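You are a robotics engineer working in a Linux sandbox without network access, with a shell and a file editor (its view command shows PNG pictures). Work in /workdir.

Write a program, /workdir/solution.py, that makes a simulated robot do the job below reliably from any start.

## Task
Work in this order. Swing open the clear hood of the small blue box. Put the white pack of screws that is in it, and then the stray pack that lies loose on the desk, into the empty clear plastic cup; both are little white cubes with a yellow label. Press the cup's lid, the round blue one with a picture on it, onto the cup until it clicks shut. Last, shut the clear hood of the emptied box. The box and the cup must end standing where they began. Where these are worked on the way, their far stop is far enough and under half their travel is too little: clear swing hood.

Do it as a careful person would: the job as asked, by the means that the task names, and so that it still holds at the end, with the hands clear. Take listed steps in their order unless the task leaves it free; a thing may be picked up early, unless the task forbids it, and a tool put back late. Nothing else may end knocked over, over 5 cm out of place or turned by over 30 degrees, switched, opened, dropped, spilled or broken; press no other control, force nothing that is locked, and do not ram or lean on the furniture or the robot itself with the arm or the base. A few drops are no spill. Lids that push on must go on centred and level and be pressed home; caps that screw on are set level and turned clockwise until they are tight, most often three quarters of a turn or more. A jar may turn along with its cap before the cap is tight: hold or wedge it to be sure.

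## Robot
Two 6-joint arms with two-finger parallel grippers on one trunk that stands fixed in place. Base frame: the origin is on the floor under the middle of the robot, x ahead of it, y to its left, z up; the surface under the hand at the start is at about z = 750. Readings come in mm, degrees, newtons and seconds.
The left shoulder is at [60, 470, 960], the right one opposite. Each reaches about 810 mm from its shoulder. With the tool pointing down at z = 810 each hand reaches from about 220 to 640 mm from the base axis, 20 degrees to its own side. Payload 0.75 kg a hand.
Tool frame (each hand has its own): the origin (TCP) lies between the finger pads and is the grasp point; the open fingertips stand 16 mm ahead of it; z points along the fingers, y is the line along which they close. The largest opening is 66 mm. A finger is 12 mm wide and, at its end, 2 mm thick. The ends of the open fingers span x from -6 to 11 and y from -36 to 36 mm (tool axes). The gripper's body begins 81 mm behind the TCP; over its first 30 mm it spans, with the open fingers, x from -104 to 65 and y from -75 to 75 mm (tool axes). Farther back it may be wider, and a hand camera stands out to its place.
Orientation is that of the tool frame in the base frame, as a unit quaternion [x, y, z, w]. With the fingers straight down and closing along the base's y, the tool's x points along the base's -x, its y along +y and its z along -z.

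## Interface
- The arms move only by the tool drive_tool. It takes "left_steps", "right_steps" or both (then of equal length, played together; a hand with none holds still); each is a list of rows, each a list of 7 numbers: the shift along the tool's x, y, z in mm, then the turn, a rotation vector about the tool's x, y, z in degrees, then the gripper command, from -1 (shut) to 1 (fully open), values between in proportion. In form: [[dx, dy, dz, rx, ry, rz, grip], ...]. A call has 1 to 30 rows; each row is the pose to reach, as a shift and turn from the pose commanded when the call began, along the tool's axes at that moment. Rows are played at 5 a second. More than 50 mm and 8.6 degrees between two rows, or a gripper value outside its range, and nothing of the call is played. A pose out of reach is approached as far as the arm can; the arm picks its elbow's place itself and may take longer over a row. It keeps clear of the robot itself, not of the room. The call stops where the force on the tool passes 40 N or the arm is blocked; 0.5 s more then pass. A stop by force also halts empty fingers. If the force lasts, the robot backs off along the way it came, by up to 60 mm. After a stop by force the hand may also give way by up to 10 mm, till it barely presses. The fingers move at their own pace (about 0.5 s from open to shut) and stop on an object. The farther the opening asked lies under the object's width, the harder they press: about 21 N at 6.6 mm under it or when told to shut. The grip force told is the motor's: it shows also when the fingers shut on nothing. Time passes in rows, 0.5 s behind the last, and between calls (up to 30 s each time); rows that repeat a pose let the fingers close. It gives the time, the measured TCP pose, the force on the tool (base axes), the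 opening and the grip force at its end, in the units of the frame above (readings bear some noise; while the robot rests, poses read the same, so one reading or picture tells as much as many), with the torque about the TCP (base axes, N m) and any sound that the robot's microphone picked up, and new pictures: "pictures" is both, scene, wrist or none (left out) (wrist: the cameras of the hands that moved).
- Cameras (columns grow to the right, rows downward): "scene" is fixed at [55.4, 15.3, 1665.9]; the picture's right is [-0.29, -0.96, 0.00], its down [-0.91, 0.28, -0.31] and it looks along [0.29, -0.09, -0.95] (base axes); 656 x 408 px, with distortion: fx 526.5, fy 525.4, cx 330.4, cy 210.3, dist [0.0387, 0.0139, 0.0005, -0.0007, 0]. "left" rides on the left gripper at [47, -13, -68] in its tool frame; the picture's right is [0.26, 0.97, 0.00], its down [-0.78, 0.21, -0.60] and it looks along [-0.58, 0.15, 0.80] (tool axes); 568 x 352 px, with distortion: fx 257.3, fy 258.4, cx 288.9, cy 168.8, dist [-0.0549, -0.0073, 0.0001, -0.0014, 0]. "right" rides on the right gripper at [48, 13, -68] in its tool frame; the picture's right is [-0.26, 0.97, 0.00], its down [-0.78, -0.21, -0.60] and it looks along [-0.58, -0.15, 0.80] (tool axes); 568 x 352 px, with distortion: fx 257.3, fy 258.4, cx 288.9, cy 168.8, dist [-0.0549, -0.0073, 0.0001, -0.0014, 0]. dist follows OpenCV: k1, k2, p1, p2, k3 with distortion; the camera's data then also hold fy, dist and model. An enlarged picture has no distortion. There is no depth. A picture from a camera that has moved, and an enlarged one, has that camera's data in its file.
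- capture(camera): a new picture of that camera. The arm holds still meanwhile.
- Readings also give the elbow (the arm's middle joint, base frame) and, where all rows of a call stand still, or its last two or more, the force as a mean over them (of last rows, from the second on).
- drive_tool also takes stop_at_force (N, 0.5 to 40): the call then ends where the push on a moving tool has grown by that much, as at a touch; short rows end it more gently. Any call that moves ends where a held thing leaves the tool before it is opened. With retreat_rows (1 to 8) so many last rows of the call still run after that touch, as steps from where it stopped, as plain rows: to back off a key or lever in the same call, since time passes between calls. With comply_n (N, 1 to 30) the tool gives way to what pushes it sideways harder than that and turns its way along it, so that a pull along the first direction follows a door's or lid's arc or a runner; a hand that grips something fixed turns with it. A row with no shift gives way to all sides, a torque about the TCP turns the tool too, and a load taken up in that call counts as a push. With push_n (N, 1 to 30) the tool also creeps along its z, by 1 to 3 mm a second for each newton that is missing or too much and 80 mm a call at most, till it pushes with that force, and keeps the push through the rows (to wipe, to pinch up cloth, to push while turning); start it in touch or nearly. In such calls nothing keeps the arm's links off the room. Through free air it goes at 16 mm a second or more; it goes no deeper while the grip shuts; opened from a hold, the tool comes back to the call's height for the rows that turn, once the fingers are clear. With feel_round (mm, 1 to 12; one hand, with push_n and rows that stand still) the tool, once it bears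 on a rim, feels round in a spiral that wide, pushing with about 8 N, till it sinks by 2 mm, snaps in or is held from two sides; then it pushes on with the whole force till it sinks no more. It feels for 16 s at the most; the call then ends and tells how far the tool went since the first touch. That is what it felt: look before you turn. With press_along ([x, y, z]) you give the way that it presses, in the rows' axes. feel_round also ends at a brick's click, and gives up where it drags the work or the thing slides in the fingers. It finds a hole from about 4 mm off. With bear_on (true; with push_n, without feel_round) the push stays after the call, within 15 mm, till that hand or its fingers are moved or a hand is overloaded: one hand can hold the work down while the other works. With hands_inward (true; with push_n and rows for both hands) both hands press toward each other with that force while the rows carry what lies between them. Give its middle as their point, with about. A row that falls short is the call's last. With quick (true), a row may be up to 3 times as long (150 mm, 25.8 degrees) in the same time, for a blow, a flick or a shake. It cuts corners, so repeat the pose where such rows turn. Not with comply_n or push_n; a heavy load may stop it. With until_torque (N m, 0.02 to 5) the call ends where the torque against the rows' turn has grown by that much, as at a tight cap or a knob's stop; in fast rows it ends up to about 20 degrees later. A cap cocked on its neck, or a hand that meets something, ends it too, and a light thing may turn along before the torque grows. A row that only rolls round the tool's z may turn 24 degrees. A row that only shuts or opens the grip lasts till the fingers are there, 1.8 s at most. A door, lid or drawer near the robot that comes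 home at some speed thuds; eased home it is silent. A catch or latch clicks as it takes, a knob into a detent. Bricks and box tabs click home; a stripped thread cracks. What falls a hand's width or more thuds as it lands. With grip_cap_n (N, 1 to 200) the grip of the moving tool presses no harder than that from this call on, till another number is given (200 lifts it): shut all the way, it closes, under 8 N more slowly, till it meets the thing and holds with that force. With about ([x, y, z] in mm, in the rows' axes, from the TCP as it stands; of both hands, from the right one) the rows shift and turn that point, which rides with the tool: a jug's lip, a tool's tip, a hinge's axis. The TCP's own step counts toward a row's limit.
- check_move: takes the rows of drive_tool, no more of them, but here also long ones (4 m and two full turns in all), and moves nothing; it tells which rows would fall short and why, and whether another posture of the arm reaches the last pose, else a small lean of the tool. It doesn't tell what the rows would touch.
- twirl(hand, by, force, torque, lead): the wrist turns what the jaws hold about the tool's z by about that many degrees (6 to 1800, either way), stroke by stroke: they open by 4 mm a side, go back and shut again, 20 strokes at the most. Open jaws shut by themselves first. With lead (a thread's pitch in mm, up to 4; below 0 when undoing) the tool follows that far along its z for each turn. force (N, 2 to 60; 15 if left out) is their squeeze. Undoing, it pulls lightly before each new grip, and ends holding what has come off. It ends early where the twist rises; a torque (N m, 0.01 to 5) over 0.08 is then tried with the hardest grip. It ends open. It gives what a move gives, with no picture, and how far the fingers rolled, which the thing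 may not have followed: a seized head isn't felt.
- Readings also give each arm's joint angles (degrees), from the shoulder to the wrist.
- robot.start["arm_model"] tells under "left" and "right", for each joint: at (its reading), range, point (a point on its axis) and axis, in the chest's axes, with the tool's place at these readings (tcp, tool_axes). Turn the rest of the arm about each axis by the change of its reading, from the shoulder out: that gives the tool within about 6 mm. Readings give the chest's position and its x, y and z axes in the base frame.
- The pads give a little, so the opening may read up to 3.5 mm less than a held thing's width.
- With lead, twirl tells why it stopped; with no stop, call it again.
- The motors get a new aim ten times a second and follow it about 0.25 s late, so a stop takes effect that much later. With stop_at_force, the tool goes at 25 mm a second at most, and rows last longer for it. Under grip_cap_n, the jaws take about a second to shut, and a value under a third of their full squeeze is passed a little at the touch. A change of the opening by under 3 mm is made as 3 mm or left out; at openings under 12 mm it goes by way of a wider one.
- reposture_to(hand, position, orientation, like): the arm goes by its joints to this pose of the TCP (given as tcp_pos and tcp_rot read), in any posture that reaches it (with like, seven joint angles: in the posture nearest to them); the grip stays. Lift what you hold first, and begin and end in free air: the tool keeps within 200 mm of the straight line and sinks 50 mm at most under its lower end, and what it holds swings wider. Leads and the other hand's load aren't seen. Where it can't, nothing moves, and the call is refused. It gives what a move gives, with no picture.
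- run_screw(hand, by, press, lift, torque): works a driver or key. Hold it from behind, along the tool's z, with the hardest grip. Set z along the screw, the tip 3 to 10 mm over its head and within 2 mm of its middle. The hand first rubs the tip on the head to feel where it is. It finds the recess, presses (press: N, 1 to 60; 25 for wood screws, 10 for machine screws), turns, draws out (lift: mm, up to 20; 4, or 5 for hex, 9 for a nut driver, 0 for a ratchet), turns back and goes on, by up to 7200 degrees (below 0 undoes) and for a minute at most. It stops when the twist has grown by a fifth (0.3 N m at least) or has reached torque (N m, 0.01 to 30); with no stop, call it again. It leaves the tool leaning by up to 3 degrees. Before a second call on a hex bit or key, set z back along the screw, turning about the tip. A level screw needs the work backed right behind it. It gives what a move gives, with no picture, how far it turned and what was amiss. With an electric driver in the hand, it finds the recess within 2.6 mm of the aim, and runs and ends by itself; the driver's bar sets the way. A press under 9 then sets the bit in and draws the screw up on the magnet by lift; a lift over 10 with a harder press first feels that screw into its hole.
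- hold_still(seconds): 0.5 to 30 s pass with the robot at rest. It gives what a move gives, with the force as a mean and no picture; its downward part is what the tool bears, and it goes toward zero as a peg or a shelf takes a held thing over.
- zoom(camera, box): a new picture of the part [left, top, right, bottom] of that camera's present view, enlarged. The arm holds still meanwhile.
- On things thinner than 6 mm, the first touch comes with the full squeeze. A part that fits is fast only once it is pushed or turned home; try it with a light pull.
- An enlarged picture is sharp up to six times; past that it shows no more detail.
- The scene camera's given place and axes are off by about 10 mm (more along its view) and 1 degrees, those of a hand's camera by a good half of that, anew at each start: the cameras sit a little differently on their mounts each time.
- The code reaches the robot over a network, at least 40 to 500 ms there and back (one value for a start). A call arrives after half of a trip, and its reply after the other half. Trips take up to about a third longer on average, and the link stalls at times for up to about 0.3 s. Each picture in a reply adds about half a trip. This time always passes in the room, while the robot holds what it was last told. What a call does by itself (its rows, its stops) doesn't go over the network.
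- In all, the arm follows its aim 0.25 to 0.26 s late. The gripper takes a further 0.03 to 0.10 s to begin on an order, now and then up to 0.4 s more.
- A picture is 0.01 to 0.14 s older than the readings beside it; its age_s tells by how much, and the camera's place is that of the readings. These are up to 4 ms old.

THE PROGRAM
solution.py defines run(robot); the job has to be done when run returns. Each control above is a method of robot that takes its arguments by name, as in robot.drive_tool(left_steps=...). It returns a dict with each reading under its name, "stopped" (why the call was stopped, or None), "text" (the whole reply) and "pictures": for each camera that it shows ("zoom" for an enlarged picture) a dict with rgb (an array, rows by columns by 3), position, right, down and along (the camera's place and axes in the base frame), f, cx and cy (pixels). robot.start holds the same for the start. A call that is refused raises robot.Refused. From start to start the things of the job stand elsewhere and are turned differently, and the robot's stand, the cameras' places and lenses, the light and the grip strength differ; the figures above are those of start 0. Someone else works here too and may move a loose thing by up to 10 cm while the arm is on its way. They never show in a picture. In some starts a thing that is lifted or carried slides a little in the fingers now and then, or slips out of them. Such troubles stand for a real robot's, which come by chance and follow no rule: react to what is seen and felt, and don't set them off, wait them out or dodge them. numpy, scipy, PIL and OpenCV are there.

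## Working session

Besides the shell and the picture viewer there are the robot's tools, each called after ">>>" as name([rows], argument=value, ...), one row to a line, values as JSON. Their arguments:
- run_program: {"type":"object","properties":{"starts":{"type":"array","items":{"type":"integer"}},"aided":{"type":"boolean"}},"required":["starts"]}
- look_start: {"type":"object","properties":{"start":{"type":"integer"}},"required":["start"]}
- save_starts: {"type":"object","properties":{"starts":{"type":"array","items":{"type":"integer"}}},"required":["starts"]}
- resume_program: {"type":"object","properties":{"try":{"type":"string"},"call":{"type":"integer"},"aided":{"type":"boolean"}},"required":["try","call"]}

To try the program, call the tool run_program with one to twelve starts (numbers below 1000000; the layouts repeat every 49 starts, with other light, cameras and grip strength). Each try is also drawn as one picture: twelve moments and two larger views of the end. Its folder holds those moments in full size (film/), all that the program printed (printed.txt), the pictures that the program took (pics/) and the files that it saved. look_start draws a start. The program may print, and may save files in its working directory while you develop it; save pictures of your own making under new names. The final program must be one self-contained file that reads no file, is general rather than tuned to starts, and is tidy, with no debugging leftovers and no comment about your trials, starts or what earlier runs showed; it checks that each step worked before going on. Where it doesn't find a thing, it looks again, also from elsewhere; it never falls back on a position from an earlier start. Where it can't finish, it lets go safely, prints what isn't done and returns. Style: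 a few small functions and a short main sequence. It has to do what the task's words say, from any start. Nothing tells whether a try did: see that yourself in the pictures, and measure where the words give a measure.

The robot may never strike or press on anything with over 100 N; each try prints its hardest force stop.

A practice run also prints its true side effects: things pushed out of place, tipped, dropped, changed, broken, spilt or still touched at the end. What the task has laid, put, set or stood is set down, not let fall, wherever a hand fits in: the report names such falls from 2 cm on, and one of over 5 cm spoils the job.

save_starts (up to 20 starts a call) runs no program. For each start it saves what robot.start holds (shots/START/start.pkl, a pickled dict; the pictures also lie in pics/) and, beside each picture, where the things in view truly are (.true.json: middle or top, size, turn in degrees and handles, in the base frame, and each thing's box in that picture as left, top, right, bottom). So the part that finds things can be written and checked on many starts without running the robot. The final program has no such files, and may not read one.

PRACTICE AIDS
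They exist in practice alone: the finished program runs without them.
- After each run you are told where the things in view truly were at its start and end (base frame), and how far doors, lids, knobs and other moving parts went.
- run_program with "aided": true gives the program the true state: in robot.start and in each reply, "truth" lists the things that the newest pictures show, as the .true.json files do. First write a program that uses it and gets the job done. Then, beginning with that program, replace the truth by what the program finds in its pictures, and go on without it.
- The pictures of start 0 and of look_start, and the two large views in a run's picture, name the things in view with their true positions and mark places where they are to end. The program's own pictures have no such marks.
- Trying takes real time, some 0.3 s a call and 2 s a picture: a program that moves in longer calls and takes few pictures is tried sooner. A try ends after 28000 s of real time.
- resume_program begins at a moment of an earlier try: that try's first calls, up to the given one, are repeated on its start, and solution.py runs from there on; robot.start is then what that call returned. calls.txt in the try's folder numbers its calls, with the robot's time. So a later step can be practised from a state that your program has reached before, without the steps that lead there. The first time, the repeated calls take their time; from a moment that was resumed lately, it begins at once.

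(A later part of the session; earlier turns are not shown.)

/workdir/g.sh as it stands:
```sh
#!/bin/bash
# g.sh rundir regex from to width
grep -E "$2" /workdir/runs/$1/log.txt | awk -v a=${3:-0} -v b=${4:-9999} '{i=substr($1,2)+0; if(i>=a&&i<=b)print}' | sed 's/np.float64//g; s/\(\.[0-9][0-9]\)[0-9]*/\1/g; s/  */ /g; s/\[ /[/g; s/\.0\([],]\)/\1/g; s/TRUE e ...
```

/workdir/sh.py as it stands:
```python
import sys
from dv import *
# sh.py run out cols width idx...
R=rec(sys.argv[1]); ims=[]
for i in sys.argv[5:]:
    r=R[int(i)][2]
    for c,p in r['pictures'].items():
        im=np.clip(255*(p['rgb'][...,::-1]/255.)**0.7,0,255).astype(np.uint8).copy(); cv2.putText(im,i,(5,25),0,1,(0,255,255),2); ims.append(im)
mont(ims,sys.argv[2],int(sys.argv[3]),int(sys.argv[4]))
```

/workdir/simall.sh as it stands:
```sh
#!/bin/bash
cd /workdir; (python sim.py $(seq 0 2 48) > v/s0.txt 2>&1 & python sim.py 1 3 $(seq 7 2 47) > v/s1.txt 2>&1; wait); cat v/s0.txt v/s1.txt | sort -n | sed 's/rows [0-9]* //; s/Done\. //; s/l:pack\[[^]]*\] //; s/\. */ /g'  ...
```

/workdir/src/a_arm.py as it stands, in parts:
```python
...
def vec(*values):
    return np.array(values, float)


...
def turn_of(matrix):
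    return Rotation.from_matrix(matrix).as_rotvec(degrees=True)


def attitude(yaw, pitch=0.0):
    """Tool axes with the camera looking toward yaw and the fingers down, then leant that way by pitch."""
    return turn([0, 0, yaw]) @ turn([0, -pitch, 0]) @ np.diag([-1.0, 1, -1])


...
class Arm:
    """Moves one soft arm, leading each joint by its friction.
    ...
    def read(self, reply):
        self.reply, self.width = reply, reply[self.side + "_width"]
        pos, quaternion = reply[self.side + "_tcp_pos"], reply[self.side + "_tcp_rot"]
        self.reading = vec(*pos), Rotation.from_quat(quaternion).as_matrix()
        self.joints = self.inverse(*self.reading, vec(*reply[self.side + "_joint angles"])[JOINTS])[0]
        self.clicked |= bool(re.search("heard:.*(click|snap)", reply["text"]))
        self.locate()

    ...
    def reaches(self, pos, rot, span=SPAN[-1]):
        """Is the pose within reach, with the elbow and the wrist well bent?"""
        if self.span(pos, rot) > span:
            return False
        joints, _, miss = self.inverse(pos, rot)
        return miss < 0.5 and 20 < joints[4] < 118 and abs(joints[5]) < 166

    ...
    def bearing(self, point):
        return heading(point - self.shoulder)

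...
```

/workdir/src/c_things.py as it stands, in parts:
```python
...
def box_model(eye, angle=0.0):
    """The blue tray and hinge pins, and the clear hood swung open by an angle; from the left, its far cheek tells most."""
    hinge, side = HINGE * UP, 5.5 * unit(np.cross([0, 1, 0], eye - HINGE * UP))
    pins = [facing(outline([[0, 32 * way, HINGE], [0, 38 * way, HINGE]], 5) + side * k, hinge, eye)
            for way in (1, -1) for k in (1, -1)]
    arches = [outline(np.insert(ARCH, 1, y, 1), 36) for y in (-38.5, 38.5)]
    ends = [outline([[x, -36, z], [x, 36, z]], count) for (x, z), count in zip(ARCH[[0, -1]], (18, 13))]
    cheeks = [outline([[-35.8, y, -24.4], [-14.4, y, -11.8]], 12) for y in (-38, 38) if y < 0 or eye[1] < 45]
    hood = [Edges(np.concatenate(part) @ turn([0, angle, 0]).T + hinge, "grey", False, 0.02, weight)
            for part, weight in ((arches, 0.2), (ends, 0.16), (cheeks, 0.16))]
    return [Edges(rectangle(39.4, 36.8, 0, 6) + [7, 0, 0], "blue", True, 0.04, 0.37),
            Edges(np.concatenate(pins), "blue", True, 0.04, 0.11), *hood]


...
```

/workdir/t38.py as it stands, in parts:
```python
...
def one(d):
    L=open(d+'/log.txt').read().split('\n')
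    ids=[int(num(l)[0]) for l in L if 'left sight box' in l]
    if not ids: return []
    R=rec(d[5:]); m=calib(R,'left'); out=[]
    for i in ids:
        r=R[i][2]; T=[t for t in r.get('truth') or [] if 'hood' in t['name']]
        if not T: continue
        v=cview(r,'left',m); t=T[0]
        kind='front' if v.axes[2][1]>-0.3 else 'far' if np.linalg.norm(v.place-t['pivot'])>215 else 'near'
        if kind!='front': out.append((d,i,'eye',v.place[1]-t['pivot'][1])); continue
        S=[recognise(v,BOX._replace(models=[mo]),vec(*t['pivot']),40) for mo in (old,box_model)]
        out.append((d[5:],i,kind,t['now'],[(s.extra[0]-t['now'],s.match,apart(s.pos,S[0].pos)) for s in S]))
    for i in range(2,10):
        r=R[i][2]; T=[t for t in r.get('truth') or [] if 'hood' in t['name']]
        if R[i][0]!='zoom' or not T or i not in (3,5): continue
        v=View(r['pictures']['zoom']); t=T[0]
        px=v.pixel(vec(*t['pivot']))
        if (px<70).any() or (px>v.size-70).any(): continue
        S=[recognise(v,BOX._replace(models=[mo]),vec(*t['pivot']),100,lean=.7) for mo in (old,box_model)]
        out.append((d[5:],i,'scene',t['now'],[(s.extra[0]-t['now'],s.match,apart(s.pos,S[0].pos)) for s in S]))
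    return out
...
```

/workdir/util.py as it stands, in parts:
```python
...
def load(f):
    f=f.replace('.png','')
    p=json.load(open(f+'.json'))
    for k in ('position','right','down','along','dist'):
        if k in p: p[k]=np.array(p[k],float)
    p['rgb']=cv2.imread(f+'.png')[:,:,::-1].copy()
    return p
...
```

```bash
cd /workdir && sed -i 's/if y < 0 or eye\[1\] < 45/if y < 0 or eye[1] < 36/' src/c_things.py && python - <<'E'
s=open('t38.py').read()
s=s.replace("""r=R[i][2]; T=[t for t in r.get('truth') or [] if 'hood' in t['name']]
        if R[i][0]!='zoom' or not T or i not in (3,5): continue""","""r=R[i][2]; T=[t for t in R[0][2].get('truth') or [] if 'hood' in t['name']]
        if R[i][0]!='zoom' or not T or out and out[-1][2]=='scene': continue""").replace("px<70","px<50").replace("v.size-70","v.size-50")
open('t38.py','w').write(s)
E
OMP_NUM_THREADS=1 timeout 570 python t38.py
```

```text
eye [ 42.38  48.78  58.59  70.31 169.4 ]
scene 0 30 bad 0 err [-7.64 -5.55 -4.19  0.98  1.65] match [0.4  0.43 0.56 0.61] shift [0. 0.]
scene 1 30 bad 0 err [-7.65 -5.55 -4.27  1.04  1.83] match [0.41 0.43 0.56 0.61] shift [0.03 0.33]
front 0 62 bad 3 err [-17.92  -3.15  -0.93  -0.01   1.84] match [0.2  0.28 0.39 0.59] shift [0. 0.]
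front 1 62 bad 4 err [-62.97  -2.63  -0.46   0.59   3.14] match [0.23 0.29 0.38 0.56] shift [0.17 2.68]
```

```bash
cd /workdir && python - <<'E'
import pickle,numpy as np
D=pickle.load(open('v/t32.pkl','rb'))
F=[d for d in D if d[4]['along'][1]>-0.3 and d[0]>'033']
print(len(F),np.percentile([d[2][7] for d in F],[0,2,16,50]), [(d[0],d[1],float(d[2][7])) for d in F if d[2][7]<.47])
E
./build.sh && ./simall.sh >/dev/null 2>&1; grep -c Done v/s0.txt v/s1.txt; grep Trouble v/s0.txt v/s1.txt | head -5; cat build.sh; cat au.py | head -60
```

```text
126 [0.44 0.47 0.5  0.6 ] [('035_start10', 105, 0.44), ('036_start10', 105, 0.44)]
v/s0.txt:25
v/s1.txt:23
#!/bin/bash
cd /workdir; cat src/a_arm.py src/b_see.py src/c_things.py src/d_hand.py src/e_job.py $1 src/x_util.py src/dev.py > solution.py; python -m py_compile solution.py
"""audit of aided runs: python au.py 031"""
import sys,glob,re,pickle,os,numpy as np
for d in sorted(sum((glob.glob(f'/workdir/runs/{p}*') for p in sys.argv[1:]),[])):
    R=pickle.load(open(d+'/rec.pkl','rb')); log=open(d+'/log.txt').read()
    lift=0; tilt={}; last={}; first={}; ev=[]
    for i,(n,k,r) in enumerate(R):
        for t in r.get('truth') or []:
            nm=t['name']
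            if nm=='blue swing-hood box': lift=max(lift,t['centre'][2]-772)
            if nm in('blue swing-hood box','clear water cup','white talc bottle','large water bottle','blue cup lid'):
                tilt[nm]=max(tilt.get(nm,0),t.get('tilt',0)); last[nm]=t; first.setdefault(nm,t)
        s=re.search(r'heard:(.*)',r['text'])
        if s: ev.append(f"{i}:"+' '.join(re.findall('click|snap|thud|crack|knock|[a-z]{5,}',s[1])[:2]))
        if r.get('stopped') and 'left the tool' not in r['stopped']: ev.append(f"{i}:STOP")
    off={k.split()[-1] if 'bottle' not in k else k.split()[1]:int(np.linalg.norm(np.subtract(last[k]['centre'],first[k]['centre'])[:2])) for k in last if 'lid' not in k}
    errs=[]
    for m in re.finditer(r'\] lid (\[[^\]]*\]).*',log):
        c=re.search(r"'cup', \[([^\]]*)\]",m[0]); l=re.search(r"'lid', \[([^\]]*)\], (\d+)",m[0])
        if c and l: errs.append((np.subtract(eval(l[1]),eval(c[1])).astype(int).tolist(),int(l[2])))
    pr=re.findall(r'\] press (\d+)',log)
    print(os.path.basename(d),'lift',lift,'tilt',{k.split()[-1] if 'bottle' not in k else k.split()[1]:v for k,v in tilt.items() if v>1},'off',{k:v for k,v in off.items() if v>1},'lid',errs,'press',pr[-1:],ev,re.findall(r'\[(\d+)\] TROUBLE ([^\[]*)',log))
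```

>>> run_program(starts=[1200,1201,1202,1203,1204,1205,1206,1207,1208,1209,1210,1211], aided=true)

```text
start 1200: the program ran to its end; ended at 705 s after 329 calls; force stops 0; side effects: none; picture: runs/053_start1200/film.png
truly, at the start (base frame, mm): clear swing hood middle [518.0, 75.0, 803.0], turned to -0.0 degrees (shut 0.0, open 72.0); sealed pack of screws middle [517.0, 75.0, 765.0], turned -90.0 degrees; clear water cup middle [566.0, -44.0, 795.0], turned -1.0 degrees; sealed pack of screws middle [282.0, -263.0, 761.0], turned -30.0 degrees; blue cup lid middle [480.0, -250.0, 863.0], turned -90.0 degrees; white talc bottle middle [480.0, -250.0, 803.0], turned -90.0 degrees; blue swing-hood box middle [529.0, 75.0, 772.0], turned -90.0 degrees; large water bottle middle [588.0, 279.0, 907.0], turned -50.0 degrees
truly, at the end (base frame, mm): clear swing hood middle [520.0, 77.0, 803.0], turned to -0.0 degrees (shut 0.0, open 72.0); clear water cup middle [568.0, -42.0, 795.0], turned 5.0 degrees; large water bottle middle [588.0, 279.0, 907.0], turned -50.0 degrees; black head mount plate middle [574.0, -494.0, 758.0], turned -86.0 degrees; short side strap middle [572.0, -459.0, 757.0]; white talc bottle cap middle [480.0, -250.0, 855.0], turned -90.0 degrees
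truly, parts that move: clear swing hood turns from 0 (shut) to 72 (open) degrees: -0 at the start, -0 to 72 on the way, -0 at the end; watch bracelet end turns from 0 (shut) to 100 (open) degrees: -0 at the start, -0 to -0 on the way, -0 at the end
Trouble: the pack is not where it was
Done.

start 1201: the program ran to its end; ended at 527 s after 247 calls; force stops 0; side effects: none; picture: runs/053_start1201/film.png
truly, at the start (base frame, mm): clear swing hood middle [468.0, 25.0, 803.0], turned to -0.0 degrees (shut 0.0, open 72.0); sealed pack of screws middle [467.0, 25.0, 765.0], turned -90.0 degrees; clear water cup middle [248.0, -156.0, 795.0], turned 6.0 degrees; sealed pack of screws middle [282.0, -344.0, 761.0], turned 160.0 degrees; blue bottle cap middle [538.0, 229.0, 1061.0], turned -50.0 degrees; large water bottle middle [538.0, 229.0, 907.0], turned -50.0 degrees; blue swing-hood box middle [479.0, 25.0, 772.0], turned -90.0 degrees; blue cup lid middle [430.0, -300.0, 863.0], turned -90.0 degrees; white talc bottle middle [430.0, -300.0, 803.0], turned -90.0 degrees; red precision screwdriver middle [609.0, -96.0, 754.0], turned -131.0 degrees; steel wristwatch middle [732.0, 12.0, 899.0], turned -62.0 degrees; small black screwdriver middle [654.0, -7.0, 753.0], turned 58.0 degrees; loudspeaker module middle [534.0, -218.0, 755.0], turned -87.0 degrees; blue pry stick middle [673.0, -35.0, 753.0], turned -120.0 degrees; clear tool bag middle [675.0, -31.0, 755.0]; watch bracelet end middle [760.0, 28.0, 897.0], turned to -0.0 degrees (shut 0.0, open 100.0)
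truly, at the end (base frame, mm): clear swing hood middle [468.0, 26.0, 803.0], turned to -0.0 degrees (shut 0.0, open 72.0); clear water cup middle [247.0, -157.0, 795.0], turned 6.0 degrees; blue bottle cap middle [538.0, 229.0, 1061.0], turned -50.0 degrees; black head mount plate middle [524.0, -545.0, 758.0], turned -86.0 degrees; white talc bottle cap middle [430.0, -300.0, 855.0], turned -90.0 degrees; short side strap middle [522.0, -509.0, 757.0]; large water bottle middle [538.0, 229.0, 907.0], turned -50.0 degrees; black head strap middle [568.0, -547.0, 759.0]; white talc bottle middle [430.0, -300.0, 803.0], turned -90.0 degrees; warmer switch middle [487.0, 664.0, 783.0], slid to -0.0 (shut 0.0, open 16.0); light blue taped cable middle [536.0, -703.0, 713.0]
truly, parts that move: clear swing hood turns from 0 (shut) to 72 (open) degrees: -0 at the start, -0 to 72 on the way, -0 at the end; watch bracelet end turns from 0 (shut) to 100 (open) degrees: -0 at the start, -0 to -0 on the way, -0 at the end; warmer switch slides from 0 (shut) to 16 (open) mm: -0 at the start, -0 to -0 on the way, -0 at the end
Done.

start 1202: the program ran to its end; ended at 796 s after 385 calls; force stops 0; side effects: none; picture: runs/053_start1202/film.png
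truly, at the start (base frame, mm): clear swing hood middle [518.0, 125.0, 803.0], turned to -0.0 degrees (shut 0.0, open 72.0); sealed pack of screws middle [517.0, 125.0, 765.0], turned -90.0 degrees; clear water cup middle [405.0, 125.0, 795.0], turned 8.0 degrees; sealed pack of screws middle [253.0, -131.0, 761.0], turned -104.0 degrees; blue cup lid middle [480.0, -200.0, 863.0], turned -90.0 degrees; white talc bottle middle [480.0, -200.0, 803.0], turned -90.0 degrees; blue bottle cap middle [588.0, 329.0, 1061.0], turned -50.0 degrees; loudspeaker module middle [584.0, -118.0, 755.0], turned -87.0 degrees; large water bottle middle [588.0, 329.0, 907.0], turned -50.0 degrees; white phone battery middle [633.0, -96.0, 755.0], turned -87.0 degrees; used tissue wad middle [646.0, -151.0, 753.0]; opened grey phone middle [647.0, -95.0, 753.0], turned -87.0 degrees; blue swing-hood box middle [529.0, 125.0, 772.0], turned -90.0 degrees; red precision screwdriver middle [659.0, 4.0, 754.0], turned -131.0 degrees; green main board middle [666.0, -250.0, 755.0], turned 112.0 degrees
truly, at the end (base frame, mm): clear swing hood middle [515.0, 129.0, 803.0], turned to -0.0 degrees (shut 0.0, open 72.0); sealed pack of screws middle [401.0, 123.0, 780.0], turned -109.0 degrees; clear water cup middle [402.0, 123.0, 795.0], turned 20.0 degrees; large water bottle middle [588.0, 329.0, 907.0], turned -50.0 degrees; blue cup lid middle [402.0, 123.0, 840.0], turned -39.0 degrees; black head mount plate middle [574.0, -444.0, 758.0], turned -86.0 degrees
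truly, parts that move: clear swing hood turns from 0 (shut) to 72 (open) degrees: -0 at the start, -0 to 72 on the way, -0 at the end; watch bracelet end turns from 0 (shut) to 100 (open) degrees: -0 at the start, -0 to -0 on the way, -0 at the end
Trouble: the lid lies askew
Done.

start 1203: the program ran to its end; ended at 579 s after 309 calls; force stops 0; side effects: none; picture: runs/053_start1203/film.png
truly, at the start (base frame, mm): clear swing hood middle [468.0, 75.0, 803.0], turned to -0.0 degrees (shut 0.0, open 72.0); sealed pack of screws middle [467.0, 75.0, 765.0], turned -90.0 degrees; clear water cup middle [366.0, 63.0, 795.0], turned -132.0 degrees; sealed pack of screws middle [352.0, -82.0, 761.0], turned 132.0 degrees; blue cup lid middle [430.0, -250.0, 863.0], turned -90.0 degrees; blue bottle cap middle [538.0, 279.0, 1061.0], turned -50.0 degrees; white talc bottle middle [430.0, -250.0, 803.0], turned -90.0 degrees; large water bottle middle [538.0, 279.0, 907.0], turned -50.0 degrees; loudspeaker module middle [534.0, -168.0, 755.0], turned -87.0 degrees; white phone battery middle [583.0, -146.0, 755.0], turned -87.0 degrees; opened grey phone middle [597.0, -145.0, 753.0], turned -87.0 degrees; used tissue wad middle [596.0, -201.0, 753.0]; blue swing-hood box middle [479.0, 75.0, 772.0], turned -90.0 degrees; red precision screwdriver middle [609.0, -46.0, 754.0], turned -131.0 degrees; black main board middle [647.0, -142.0, 755.0], turned -87.0 degrees; green main board middle [616.0, -300.0, 755.0], turned 112.0 degrees
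truly, at the end (base frame, mm): clear swing hood middle [468.0, 76.0, 803.0], turned to -0.0 degrees (shut 0.0, open 72.0); sealed pack of screws middle [361.0, 65.0, 781.0], turned 151.0 degrees; clear water cup middle [361.0, 64.0, 795.0], turned -131.0 degrees; sealed pack of screws middle [362.0, 67.0, 803.0], turned -148.0 degrees; blue bottle cap middle [538.0, 279.0, 1061.0], turned -50.0 degrees; large water bottle middle [538.0, 279.0, 907.0], turned -50.0 degrees; black head mount plate middle [524.0, -494.0, 758.0], turned -86.0 degrees; short side strap middle [522.0, -459.0, 757.0]; black head strap middle [568.0, -496.0, 759.0]; white talc bottle cap middle [430.0, -250.0, 855.0], turned -90.0 degrees; light blue taped cable middle [536.0, -653.0, 713.0]; blue cup lid middle [361.0, 64.0, 840.0], turned -61.0 degrees; white talc bottle middle [430.0, -250.0, 803.0], turned -90.0 degrees
truly, parts that move: clear swing hood turns from 0 (shut) to 72 (open) degrees: -0 at the start, -0 to 72 on the way, -0 at the end; warmer switch slides from 0 (shut) to 16 (open) mm: -0 at the start, -0 to -0 on the way, -0 at the end; watch bracelet end turns from 0 (shut) to 100 (open) degrees: -0 at the start, -0 to -0 on the way, -0 at the end
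Done.

start 1204: the program ran to its end; ended at 611 s after 273 calls; force stops 0; side effects: none; picture: runs/053_start1204/film.png
truly, at the start (base frame, mm): clear swing hood middle [468.0, 75.0, 803.0], turned to -0.0 degrees (shut 0.0, open 72.0); sealed pack of screws middle [467.0, 75.0, 765.0], turned -90.0 degrees; clear water cup middle [413.0, -73.0, 795.0], turned -78.0 degrees; sealed pack of screws middle [259.0, -77.0, 761.0], turned -66.0 degrees; blue cup lid middle [430.0, -250.0, 863.0], turned -90.0 degrees; white talc bottle middle [430.0, -250.0, 803.0], turned -90.0 degrees; blue bottle cap middle [538.0, 279.0, 1061.0], turned -50.0 degrees; loudspeaker module middle [534.0, -168.0, 755.0], turned -87.0 degrees; white phone battery middle [583.0, -146.0, 755.0], turned -87.0 degrees; used tissue wad middle [596.0, -201.0, 753.0]; opened grey phone middle [597.0, -145.0, 753.0], turned -87.0 degrees; large water bottle middle [538.0, 279.0, 907.0], turned -50.0 degrees; blue swing-hood box middle [479.0, 75.0, 772.0], turned -90.0 degrees; green main board middle [616.0, -300.0, 755.0], turned 112.0 degrees; red precision screwdriver middle [609.0, -46.0, 754.0], turned -131.0 degrees; black main board middle [647.0, -142.0, 755.0], turned -87.0 degrees
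truly, at the end (base frame, mm): clear swing hood middle [466.0, 80.0, 803.0], turned to -0.0 degrees (shut 0.0, open 72.0); clear water cup middle [410.0, -75.0, 795.0], turned -78.0 degrees; large water bottle middle [538.0, 279.0, 907.0], turned -50.0 degrees; black head mount plate middle [524.0, -494.0, 758.0], turned -86.0 degrees; short side strap middle [522.0, -459.0, 757.0]; black head strap middle [568.0, -496.0, 759.0]; light blue taped cable middle [536.0, -653.0, 713.0]; white talc bottle cap middle [430.0, -250.0, 855.0], turned -90.0 degrees
truly, parts that move: clear swing hood turns from 0 (shut) to 72 (open) degrees: -0 at the start, -0 to 72 on the way, -0 at the end; watch bracelet end turns from 0 (shut) to 100 (open) degrees: -0 at the start, -0 to -0 on the way, -0 at the end
Trouble: the pack is not where it was
Done.

start 1205: the program ran to its end; ended at 487 s after 266 calls; force stops 0; side effects: none; picture: runs/053_start1205/film.png
truly, at the start (base frame, mm): clear swing hood middle [518.0, 125.0, 803.0], turned to -0.0 degrees (shut 0.0, open 72.0); sealed pack of screws middle [517.0, 125.0, 765.0], turned -90.0 degrees; clear water cup middle [437.0, -28.0, 795.0], turned 163.0 degrees; sealed pack of screws middle [438.0, -252.0, 761.0], turned -149.0 degrees; blue cup lid middle [480.0, -200.0, 863.0], turned -90.0 degrees; white talc bottle middle [480.0, -200.0, 803.0], turned -90.0 degrees; blue bottle cap middle [588.0, 329.0, 1061.0], turned -50.0 degrees; blue swing-hood box middle [529.0, 125.0, 772.0], turned -90.0 degrees; large water bottle middle [588.0, 329.0, 907.0], turned -50.0 degrees; loudspeaker module middle [584.0, -118.0, 755.0], turned -87.0 degrees; white phone battery middle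 [633.0, -96.0, 755.0], turned -87.0 degrees; used tissue wad middle [646.0, -151.0, 753.0]; opened grey phone middle [647.0, -95.0, 753.0], turned -87.0 degrees; red precision screwdriver middle [659.0, 4.0, 754.0], turned -131.0 degrees; green main board middle [666.0, -250.0, 755.0], turned 112.0 degrees
truly, at the end (base frame, mm): clear swing hood middle [519.0, 120.0, 803.0], turned to -0.0 degrees (shut 0.0, open 72.0); clear water cup middle [438.0, -29.0, 795.0], turned 164.0 degrees; blue bottle cap middle [588.0, 329.0, 1061.0], turned -50.0 degrees; large water bottle middle [588.0, 329.0, 907.0], turned -50.0 degrees; black head mount plate middle [574.0, -445.0, 758.0], turned -86.0 degrees; light blue taped cable middle [586.0, -603.0, 713.0]; short side strap middle [572.0, -409.0, 757.0]
truly, parts that move: clear swing hood turns from 0 (shut) to 72 (open) degrees: -0 at the start, -0 to 72 on the way, -0 at the end; watch bracelet end turns from 0 (shut) to 100 (open) degrees: -0 at the start, -0 to -0 on the way, -0 at the end
Done.

start 1206: the program ran to its end; ended at 698 s after 305 calls; force stops 0; side effects: none; picture: runs/053_start1206/film.png
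truly, at the start (base frame, mm): clear swing hood middle [518.0, 25.0, 803.0], turned to -0.0 degrees (shut 0.0, open 72.0); sealed pack of screws middle [517.0, 25.0, 765.0], turned -90.0 degrees; clear water cup middle [457.0, -217.0, 795.0], turned -51.0 degrees; sealed pack of screws middle [355.0, -293.0, 761.0], turned 66.0 degrees; blue cup lid middle [480.0, -300.0, 863.0], turned -90.0 degrees; white talc bottle middle [480.0, -300.0, 803.0], turned -90.0 degrees; loudspeaker module middle [584.0, -218.0, 755.0], turned -87.0 degrees; blue bottle cap middle [588.0, 229.0, 1061.0], turned -50.0 degrees; used tissue wad middle [646.0, -251.0, 753.0]; white phone battery middle [633.0, -196.0, 755.0], turned -87.0 degrees; opened grey phone middle [647.0, -195.0, 753.0], turned -87.0 degrees; green main board middle [666.0, -350.0, 755.0], turned 112.0 degrees; blue swing-hood box middle [529.0, 25.0, 772.0], turned -90.0 degrees; large water bottle middle [588.0, 229.0, 907.0], turned -50.0 degrees; black main board middle [696.0, -192.0, 755.0], turned -87.0 degrees; red precision screwdriver middle [659.0, -96.0, 754.0], turned -131.0 degrees
truly, at the end (base frame, mm): clear swing hood middle [520.0, 23.0, 803.0], turned to -0.0 degrees (shut 0.0, open 72.0); clear water cup middle [456.0, -216.0, 795.0], turned -50.0 degrees; blue bottle cap middle [588.0, 229.0, 1061.0], turned -50.0 degrees; white talc bottle cap middle [480.0, -300.0, 855.0], turned -90.0 degrees; black head mount plate middle [574.0, -545.0, 758.0], turned -86.0 degrees; large water bottle middle [588.0, 229.0, 907.0], turned -50.0 degrees; short side strap middle [572.0, -509.0, 757.0]; white talc bottle middle [480.0, -300.0, 803.0], turned -90.0 degrees; black head strap middle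 [618.0, -547.0, 759.0]
truly, parts that move: clear swing hood turns from 0 (shut) to 72 (open) degrees: -0 at the start, -0 to 72 on the way, -0 at the end; watch bracelet end turns from 0 (shut) to 100 (open) degrees: -0 at the start, -0 to -0 on the way, -0 at the end; black phone power key slides from 0 (shut) to 1 (open) mm: -0 at the start, -0 to -0 on the way, -0 at the end
Trouble: the cup is not where it was
Done.

start 1207: the program ran to its end; ended at 612 s after 307 calls; force stops 0; side effects: none; picture: runs/053_start1207/film.png
truly, at the start (base frame, mm): clear swing hood middle [468.0, 125.0, 803.0], turned to -0.0 degrees (shut 0.0, open 72.0); sealed pack of screws middle [467.0, 125.0, 765.0], turned -90.0 degrees; clear water cup middle [349.0, 125.0, 795.0], turned -4.0 degrees; sealed pack of screws middle [282.0, -34.0, 761.0], turned -102.0 degrees; blue bottle cap middle [538.0, 329.0, 1061.0], turned -50.0 degrees; blue cup lid middle [430.0, -200.0, 863.0], turned -90.0 degrees; large water bottle middle [538.0, 329.0, 907.0], turned -50.0 degrees; white talc bottle middle [430.0, -200.0, 803.0], turned -90.0 degrees; blue swing-hood box middle [479.0, 125.0, 772.0], turned -90.0 degrees; loudspeaker module middle [534.0, -118.0, 755.0], turned -87.0 degrees; white phone battery middle [583.0, -96.0, 755.0], turned -87.0 degrees; red precision screwdriver middle [609.0, 4.0, 754.0], turned -131.0 degrees; opened grey phone middle [597.0, -95.0, 753.0], turned -87.0 degrees; used tissue wad middle [596.0, -151.0, 753.0]; steel wristwatch middle [732.0, 112.0, 899.0], turned -62.0 degrees; black main board middle [646.0, -92.0, 755.0], turned -87.0 degrees
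truly, at the end (base frame, mm): clear swing hood middle [468.0, 125.0, 803.0], turned to -0.0 degrees (shut 0.0, open 72.0); sealed pack of screws middle [352.0, 125.0, 780.0], turned 126.0 degrees; clear water cup middle [351.0, 125.0, 795.0], turned -2.0 degrees; blue bottle cap middle [538.0, 329.0, 1061.0], turned -50.0 degrees; large water bottle middle [538.0, 329.0, 907.0], turned -50.0 degrees; blue cup lid middle [351.0, 125.0, 840.0], turned 38.0 degrees; black head mount plate middle [524.0, -445.0, 758.0], turned -86.0 degrees; light blue taped cable middle [536.0, -603.0, 713.0]; short side strap middle [522.0, -409.0, 757.0]; black head strap middle [568.0, -447.0, 759.0]
truly, parts that move: clear swing hood turns from 0 (shut) to 72 (open) degrees: -0 at the start, -0 to 72 on the way, -0 at the end; watch bracelet end turns from 0 (shut) to 100 (open) degrees: -0 at the start, -0 to -0 on the way, -0 at the end
Done.

start 1208: the program ran to its end; ended at 441 s after 248 calls; force stops 0; side effects: none; picture: runs/053_start1208/film.png
truly, at the start (base frame, mm): clear swing hood middle [468.0, 125.0, 803.0], turned to -0.0 degrees (shut 0.0, open 72.0); sealed pack of screws middle [467.0, 125.0, 765.0], turned -90.0 degrees; clear water cup middle [316.0, -211.0, 795.0], turned -62.0 degrees; sealed pack of screws middle [445.0, -295.0, 761.0], turned 64.0 degrees; blue cup lid middle [430.0, -200.0, 863.0], turned -90.0 degrees; white talc bottle middle [430.0, -200.0, 803.0], turned -90.0 degrees; blue swing-hood box middle [479.0, 125.0, 772.0], turned -90.0 degrees; loudspeaker module middle [534.0, -118.0, 755.0], turned -87.0 degrees; short side strap middle [522.0, -409.0, 757.0]; used tissue wad middle [596.0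, -151.0, 753.0]; green main board middle [616.0, -250.0, 755.0], turned 112.0 degrees; white phone battery middle [583.0, -96.0, 755.0], turned -87.0 degrees; large water bottle middle [538.0, 329.0, 907.0], turned -50.0 degrees; black head mount plate middle [524.0, -445.0, 758.0], turned -86.0 degrees; red precision screwdriver middle [609.0, 4.0, 754.0], turned -131.0 degrees; opened grey phone middle [597.0, -95.0, 753.0], turned -87.0 degrees
truly, at the end (base frame, mm): clear swing hood middle [469.0, 120.0, 803.0], turned to 0.0 degrees (shut 0.0, open 72.0); clear water cup middle [312.0, -210.0, 795.0], turned -67.0 degrees; blue bottle cap middle [538.0, 329.0, 1061.0], turned -50.0 degrees; large water bottle middle [538.0, 329.0, 907.0], turned -50.0 degrees; black head mount plate middle [524.0, -445.0, 758.0], turned -86.0 degrees; short side strap middle [522.0, -409.0, 757.0]; light blue taped cable middle [536.0, -603.0, 713.0]; black head strap middle [568.0, -447.0, 759.0]; blue cup lid middle [312.0, -210.0, 840.0], turned -75.0 degrees
truly, parts that move: clear swing hood turns from 0 (shut) to 72 (open) degrees: -0 at the start, -0 to 72 on the way, 0 at the end; watch bracelet end turns from 0 (shut) to 100 (open) degrees: -0 at the start, -0 to -0 on the way, -0 at the end
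Done.

start 1209: the program ran to its end; ended at 561 s after 309 calls; force stops 0; side effects: none; picture: runs/053_start1209/film.png
truly, at the start (base frame, mm): clear swing hood middle [518.0, 125.0, 803.0], turned to -0.0 degrees (shut 0.0, open 72.0); sealed pack of screws middle [517.0, 125.0, 765.0], turned -90.0 degrees; clear water cup middle [407.0, 31.0, 795.0], turned -165.0 degrees; sealed pack of screws middle [317.0, -154.0, 761.0], turned 102.0 degrees; large water bottle middle [588.0, 329.0, 907.0], turned -50.0 degrees; blue swing-hood box middle [529.0, 125.0, 772.0], turned -90.0 degrees; blue cup lid middle [480.0, -200.0, 863.0], turned -90.0 degrees; white talc bottle middle [480.0, -200.0, 803.0], turned -90.0 degrees; steel wristwatch middle [782.0, 113.0, 899.0], turned -62.0 degrees; red precision screwdriver middle [659.0, 4.0, 754.0], turned -131.0 degrees; watch bracelet end middle [810.0, 128.0, 897.0], turned to -0.0 degrees (shut 0.0, open 100.0); small black screwdriver middle [704.0, 93.0, 753.0], turned 58.0 degrees; blue pry stick middle [723.0, 65.0, 753.0], turned -120.0 degrees; clear tool bag middle [725.0, 69.0, 755.0]; tall black gift box lid middle [832.0, 364.0, 946.0], turned -90.0 degrees
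truly, at the end (base frame, mm): clear swing hood middle [517.0, 128.0, 803.0], turned to -0.0 degrees (shut 0.0, open 72.0); sealed pack of screws middle [409.0, 29.0, 780.0], turned 179.0 degrees; clear water cup middle [410.0, 29.0, 795.0], turned -168.0 degrees; large water bottle middle [588.0, 329.0, 907.0], turned -50.0 degrees; black head mount plate middle [574.0, -444.0, 758.0], turned -86.0 degrees; light blue taped cable middle [586.0, -603.0, 713.0]; short side strap middle [572.0, -409.0, 757.0]
truly, parts that move: clear swing hood turns from 0 (shut) to 72 (open) degrees: -0 at the start, -0 to 72 on the way, -0 at the end; watch bracelet end turns from 0 (shut) to 100 (open) degrees: -0 at the start, -0 to -0 on the way, -0 at the end
Done.

start 1210: the program ran to its end; ended at 523 s after 254 calls; force stops 1, the hardest at 40 N; side effects: none; picture: runs/053_start1210/film.png
truly, at the start (base frame, mm): clear swing hood middle [418.0, 125.0, 803.0], turned to -0.0 degrees (shut 0.0, open 72.0); sealed pack of screws middle [417.0, 125.0, 765.0], turned -90.0 degrees; clear water cup middle [377.0, -60.0, 795.0], turned 95.0 degrees; sealed pack of screws middle [241.0, -306.0, 761.0], turned 141.0 degrees; blue cup lid middle [380.0, -200.0, 863.0], turned -90.0 degrees; white talc bottle middle [380.0, -200.0, 803.0], turned -90.0 degrees; blue bottle cap middle [488.0, 329.0, 1061.0], turned -50.0 degrees; large water bottle middle [488.0, 329.0, 907.0], turned -50.0 degrees; blue swing-hood box middle [429.0, 125.0, 772.0], turned -90.0 degrees; loudspeaker module middle [484.0, -118.0, 755.0], turned -87.0 degrees; used tissue wad middle [546.0, -151.0, 753.0]; white phone battery middle [533.0, -96.0, 755.0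], turned -87.0 degrees; green main board middle [566.0, -250.0, 755.0], turned 112.0 degrees; opened grey phone middle [547.0, -95.0, 753.0], turned -87.0 degrees; short side strap middle [472.0, -409.0, 757.0]; red precision screwdriver middle [559.0, 4.0, 754.0], turned -131.0 degrees
truly, at the end (base frame, mm): clear swing hood middle [421.0, 123.0, 803.0], turned to -0.0 degrees (shut 0.0, open 72.0); clear water cup middle [380.0, -58.0, 795.0], turned 96.0 degrees; blue bottle cap middle [488.0, 329.0, 1061.0], turned -50.0 degrees; large water bottle middle [488.0, 329.0, 907.0], turned -50.0 degrees; black head mount plate middle [474.0, -445.0, 758.0], turned -86.0 degrees; light blue taped cable middle [486.0, -603.0, 713.0]; short side strap middle [472.0, -409.0, 757.0]; black head strap middle [518.0, -447.0, 759.0]
truly, parts that move: clear swing hood turns from 0 (shut) to 72 (open) degrees: -0 at the start, -0 to 72 on the way, -0 at the end; watch bracelet end turns from 0 (shut) to 100 (open) degrees: -0 at the start, -0 to -0 on the way, -0 at the end
Done.

start 1211: the program ran to its end; ended at 1028 s after 512 calls; force stops 0; side effects: none; picture: runs/053_start1211/film.png
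truly, at the start (base frame, mm): clear swing hood middle [468.0, 25.0, 803.0], turned to -0.0 degrees (shut 0.0, open 72.0); sealed pack of screws middle [467.0, 25.0, 765.0], turned -90.0 degrees; clear water cup middle [440.0, -211.0, 795.0], turned -7.0 degrees; sealed pack of screws middle [329.0, -297.0, 761.0], turned 155.0 degrees; blue cup lid middle [430.0, -300.0, 863.0], turned -90.0 degrees; blue swing-hood box middle [479.0, 25.0, 772.0], turned -90.0 degrees; large water bottle middle [538.0, 229.0, 907.0], turned -50.0 degrees; white talc bottle middle [430.0, -300.0, 803.0], turned -90.0 degrees; red precision screwdriver middle [609.0, -96.0, 754.0], turned -131.0 degrees; loudspeaker module middle [534.0, -218.0, 755.0], turned -87.0 degrees; white phone battery middle [583.0, -196.0, 755.0], turned -87.0 degrees
truly, at the end (base frame, mm): clear swing hood middle [467.0, 27.0, 803.0], turned to -0.0 degrees (shut 0.0, open 72.0); clear water cup middle [438.0, -211.0, 795.0], turned -8.0 degrees; black head mount plate middle [524.0, -545.0, 758.0], turned -86.0 degrees; short side strap middle [522.0, -509.0, 757.0]; white talc bottle cap middle [430.0, -300.0, 855.0], turned -90.0 degrees; large water bottle middle [538.0, 229.0, 907.0], turned -50.0 degrees; black head strap middle [568.0, -547.0, 759.0]; white talc bottle middle [430.0, -300.0, 803.0], turned -90.0 degrees; light blue taped cable middle [536.0, -703.0, 713.0]
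truly, parts that move: clear swing hood turns from 0 (shut) to 72 (open) degrees: -0 at the start, -0 to 72 on the way, -0 at the end; warmer switch slides from 0 (shut) to 16 (open) mm: -0 at the start, -0 to -0 on the way, -0 at the end; watch bracelet end turns from 0 (shut) to 100 (open) degrees: -0 at the start, -0 to -0 on the way, -0 at the end
Trouble: the cup is not where it was
Trouble: the cup is not where it was
Trouble: the pack is not where it was
Trouble: the cup is not where it was
Trouble: the cup is not where it was
Done.
```

```bash
cd /workdir; python au.py 053 | cut -c1-330; grep -h incup runs/053*/log.txt | awk '{print $3,$4,$5,$6}' | sort | awk '{k=$1" "$2; s[k]=s[k]" "$3"/"$4} END{for(k in s) print k, s[k]}'
```

```text
053_start1200 lift 0 tilt {'cup': 2} off {'cup': 2, 'box': 2} lid [([0, 0, 45], 0)] press [] ['249:snap', '318:click'] [('135', 'the pack is not where it was ')]
053_start1201 lift 1.0 tilt {} off {'box': 2} lid [([0, -1, 46], 0)] press ['16'] ['197:snap', '236:click'] []
053_start1202 lift 0 tilt {'cup': 2, 'lid': 6} off {'cup': 3, 'box': 5} lid [([-2, -2, 47], 5), ([0, 0, 46], 1)] press ['16'] ['305:snap', '344:click'] [('219', 'the lid lies askew ')]
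053_start1203 lift 1.0 tilt {'box': 2} off {'cup': 5} lid [([0, -1, 45], 1)] press [] ['231:snap', '273:click'] []
053_start1204 lift 0 tilt {} off {'cup': 3, 'box': 6} lid [([1, 0, 45], 0)] press [] ['221:snap', '262:click'] [('110', 'the pack is not where it was ')]
053_start1205 lift 0 tilt {'lid': 3} off {'box': 5} lid [([-1, -1, 46], 1)] press ['12'] ['214:snap', '255:click'] []
053_start1206 lift 0 tilt {'lid': 2} off {'box': 2} lid [([0, 0, 45], 0)] press [] ['248:snap', '294:click'] [('119', 'the cup is not where it was ')]
053_start1207 lift 0 tilt {'cup': 2, 'lid': 3} off {'cup': 2} lid [([2, -2, 48], 3)] press ['16'] ['217:snap', '268:click'] []
053_start1208 lift 0 tilt {'lid': 3} off {'cup': 4, 'box': 5} lid [([1, 0, 47], 3)] press ['8'] ['198:snap', '237:click'] []
053_start1209 lift 1.0 tilt {'cup': 2, 'lid': 4} off {'cup': 3, 'box': 3} lid [([0, -1, 47], 3)] press ['12'] ['232:snap', '271:click'] []
053_start1210 lift 0 tilt {'cup': 3, 'lid': 3} off {'cup': 3, 'box': 3} lid [([-2, 0, 47], 3)] press ['4'] ['200:snap', '243:click', '243:STOP'] []
053_start1211 lift 0 tilt {} off {'cup': 2, 'box': 2} lid [([0, -1, 46], 1)] press ['8'] ['462:snap', '501:click'] [('121', 'the cup is not where it was '), ('170', 'the cup is not where it was '), ('210', 'the pack is not where it was '), ('312', 'the cup is not where it was '), ('364', 'the cup is not where it was ')]
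stray 0  0.39/0.98 0.48/0.97 0.49/0.96 0.55/0.97 0.62/0.98 0.63/0.9 0.63/0.98 0.64/0.96 0.65/0.67 0.66/0.96 0.67/0.97 0.7/0.93
pack 0  0.9/0.64 0.95/0.62 0.95/0.68 0.96/0.69 0.96/0.73 0.96/0.88 0.96/0.89 0.96/0.9 0.97/0.72 0.97/0.72 0.97/0.76 0.97/0.81
pack 35  0.8/0.55 0.81/0.27 0.81/0.3 0.81/0.36 0.82/0.55 0.84/0.34 0.84/0.41 0.85/0.58 0.87/0.4 0.89/0.54 0.9/0.47 0.9/0.6
stray 35  0.33/0.97 0.35/0.91 0.37/0.77 0.38/0.93 0.4/0.86 0.42/0.87 0.49/0.94 0.53/0.8 0.58/0.81 0.69/0.94 0.7/0.96 0.79/0.95
```

```bash
cd /workdir && ./g.sh 053_start1211 'sight cup|TROUBLE|survey cup|sight pack' 0 330 200 | head -50; ./g.sh 053_start1206 'sight cup|TROUBLE|survey cup' 0 120 200 | head -12;  ./g.sh 053_start1202 'held|probe| lid |TROUBLE|sight shut' 150 290 230 | grep -v survey | head -24
```

```text
[15] survey cup 839.5 [446.6 -210.1 840.2] [17.4 17.7 19.7 22. 29.1 60.7] e [6.6 0.9] 
[30] right sight cup [437.6 -203.5 846. ] [0.4 -1.3 -0.2] [] 0.59
[80] left sight pack [467.7 18.8 775.5] [-0.4 -0.2 2.3] [] 0.85
[105] right sight pack [330.1 17. 768.3] [-0.6 0.3 18.1] [] 0.82
[107] right sight pack [332.5 13.2 769.5] [-1.4 -1. 18. ] [] 0.78
[109] right sight pack [332.2 11.8 769.8] [-0.9 -1.3 17.4] [] 0.64
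[119] right sight cup [431. -151.5 840.3] [-5.3 -5.2 0.3] [] 0.44
[121] right sight cup [435.4 -131.9 838.4] [4.6 0.9 0.1] [] 0.3
[121] TROUBLE the cup is not where it was [('hood', 71.9, [470, 21, 788]), ('screws', [438, -151, 879], 15), ('cup', [440, -211, 795], 0), ('screws', [329, -297, 761], 0), ('lid', [430, -300, 863], 0)
[140] survey cup 839.5 [446.6 -210.1 840.3] [21.3 21.8 24.1 24.6 24.7 63. ] e [6.6 0.9] 
[155] right sight cup [426. -214.1 841.5] [-0.5 -0.1 -0.1] [] 0.65
[158] right sight pack [322.2 -120. 770.6] [-1.7 0.2 -29.7] [] 0.96
[160] right sight pack [323. -119.5 771.1] [-1.2 0.2 -29.8] [] 0.96
[162] right sight pack [322.7 -119. 771.1] [-0.6 -0.2 -31.1] [] 0.96
[170] right sight cup [422.2 -165.7 839. ] [-0.2 -0.2 0. ] [] 0.37
[170] TROUBLE the cup is not where it was [('hood', 71.9, [470, 21, 788]), ('screws', [433, -212, 928], 4), ('cup', [440, -211, 795], 0), ('screws', [329, -297, 761], 0), ('lid', [430, -300, 863], 0)]
[188] survey cup 839.5 [446.6 -210.1 840.2] [17.9 18.2 20. 20.7 25.3 62.6] e [6.6 0.9] 
[203] right sight cup [426.2 -215.4 840.7] [-0.5 -0.1 -0. ] [] 0.66
[206] right sight pack [348. -117.9 771.1] [-1.7 0.9 -45.3] [] 0.96
[208] right sight pack [348.3 -117.9 771.1] [-1.1 0.3 -45.4] [] 0.97
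[210] right sight pack [340.5 -114.9 770.8] [1. 1.4 3.6] [] 0.28
[210] TROUBLE the pack is not where it was [('hood', 71.9, [470, 21, 788]), ('screws', [345, -176, 761], 0), ('cup', [440, -211, 795], 0), ('screws', [329, -297, 761], 0), ('lid', [430, -300, 863], 0)
[247] survey cup 839.5 [426.8 -215.7 839.8] [27.2 27.8 36.3 38.5 43.2 64. ] e [-13.2 -4.7] 
[265] right sight cup [424.6 -217.2 841. ] [0.6 -0.4 -0.1] [] 0.56
[268] right sight pack [331.8 -183.7 768.5] [-0.5 0. -48.1] [] 0.83
[270] right sight pack [333. -182.9 770.2] [0.3 -0.7 -47.9] [] 0.81
[272] right sight pack [333. -182.8 770.9] [1.1 -0.6 -48. ] [] 0.79
[282] right sight cup [428.8 -216.5 840. ] [0. -0.3 -0. ] [] 0.56
[284] right sight cup [429.4 -216.6 836.8] [0.7 0.1 0. ] [] 0.48
[290] right sight cup [427.5 -217.6 840.5] [0.2 -0.3 -0. ] [] 0.62
[293] right sight cup [426.6 -218.5 840.9] [-0.1 0.1 -0. ] [] 0.67
[299] right sight pack [318.8 -301.3 768.2] [-1.2 0.6 -25.5] [] 0.84
[301] right sight pack [319.4 -300.6 769. ] [-0.9 -0.3 -25. ] [] 0.83
[303] right sight pack [319.8 -300.1 769.6] [-1. -0.9 -25.3] [] 0.81
[312] right sight cup [461.4 -181.5 840.8] [-2.6 1.1 -0.1] [] 0.31
[312] TROUBLE the cup is not where it was [('hood', 71.9, [470, 21, 788]), ('screws', [439, -210, 783], 7), ('cup', [439, -211, 795], 0), ('screws', [435, -221, 929], 15), ('lid', [430, -300, 863], 0)
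[330] survey cup 839.5 [445.7 -210.6 839.9] [18.2 18.9 20.5 24. 27.5 54.7] e [6.7 0.4] 
[15] survey cup 839.5 [452.2 -227. 841.2] [23. 24.8 26.2 34.6 36.5 59. ] e [-4.8 -10. ] 
[30] right sight cup [454.2 -215.1 841.7] [2.2 0.4 -0.1] [] 0.67
[117] right sight cup [457.9 -226.4 837.7] [0.2 0.9 0. ] [] 0.55
[119] right sight cup [465.8 -215.9 840. ] [-2.3 0.1 -0. ] [] 0.28
[119] TROUBLE the cup is not where it was [('hood', 72, [507, 29, 788]), ('screws', [459, -223, 875], 15), ('cup', [457, -217, 795], 0), ('screws', [355, -293, 761], 0), ('lid', [480, -300, 863], 0)]
[196] right sight lid [472.3 -194.7 865. ] [0.5 0.7 0. ] [] 0.87
[198] right sight lid [473.1 -194.9 864.3] [-0.1 0. 0. ] [] 0.89
[201] right sight lid [472.9 -195. 864. ] [0.5 -0.9 0.1] [] 0.79
[208] held [2.7 -0.7 8.4] [3.4 1.3 6.8] [0.1 -1.2 30.1] 0.87
[213] probe [-0. -0.9 -0.7] [0.7 -0.6 11.8]
[214] lid [0.1 -0.8 -0.6] [2.9 4.7 8.8] 61.8 [('hood', 72, [514, 123, 788]), ('screws', [355, -34, 781], 7), ('cup', [356, -34, 795], 1), ('screws', [353, -32, 803], 7), ('lid', [354, -36, 842], 5)]
[219] right sight shut cup [345.4 -34.2 844.4] [6.1 -2.4 0.1] [] 0.88
[219] TROUBLE the lid lies askew [('hood', 72, [514, 123, 788]), ('screws', [355, -34, 781], 6), ('cup', [356, -34, 795], 0), ('screws', [353, -33, 803], 6), ('lid', [354, -38, 842], 5)]
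[247] right sight shut cup [345.2 -34.5 844.4] [6.1 -2.8 0. ] [] 0.85
[250] right sight shut cup [344.3 -34.7 844.3] [6. -1.8 0.1] [] 0.88
[252] right sight shut cup [344.2 -34.6 843.8] [5.9 -2.4 0. ] [] 0.88
[256] right sight shut cup [344.6 -34.4 843.5] [5.8 -2.5 -0. ] [] 0.81
[276] right sight lid [443.3 -89.4 755.6] [0.5 -0.2 0. ] [] 0.87
[278] right sight lid [443.7 -89.5 755.2] [0.5 -0.3 0. ] [] 0.87
[283] right sight lid [444.4 -89.5 754.9] [0.2 -0.2 0. ] [] 0.79
[290] held [2.6 -0.3 11.9] [3.2 -0.6 9.6] [0.1 -0.9 30. ] 0.87
```

```bash
cd /workdir && python sh.py 053_start1211 v/a.png 3 430 119 170 312 282 284 293 2>&1 | tail -1
```

```text
(no output)
```

View /workdir/v/a.png

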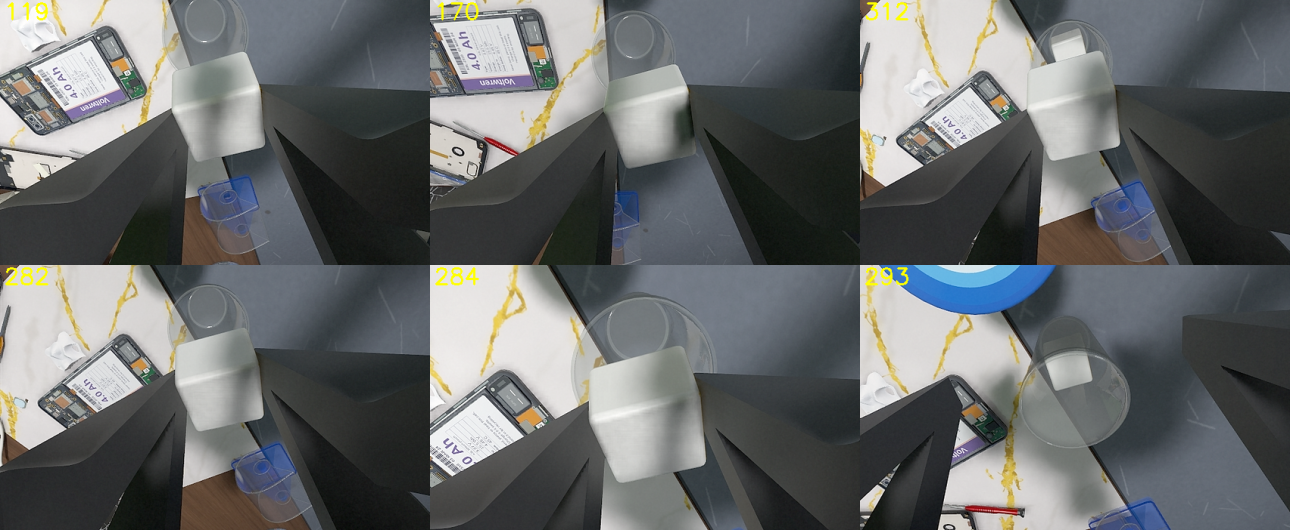

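```bash
cd /workdir && python - <<'E'
src=''.join(l for l in open('src/a_arm.py') if '#DBG' not in l)
open('solution.py','w').write(src+'''
def run(robot):
    h=Arm(robot,'right')
    pos,rot=h.aim
    first=True
    for y in (-280,-180,-80,20,120):
        out=[]
        for dy in (-60,-30,0,30,60):
            res='ok'
            for x in (220,190,160,130):
                p=vec(x,y,950); r=attitude(h.bearing(p+[60,0,0])+dy)
                if not h.reaches(p,r): res=f'nr{x}'; break
                t=robot.check_move(right_steps=[[*map(float,rot.T@(p-pos)),*map(float,turn_of(rot.T@r)),0.0]])['text']
                if 'short' in t and 'no row' not in t.lower():
                    if first: print(t[-200:]); first=False
                    res=f'{x}'+('b' if 'body' in t else '?'); break
            out.append(res)
        print(y,out)
    print(t[-200:])
''')
E
```

```text
(no output)
```

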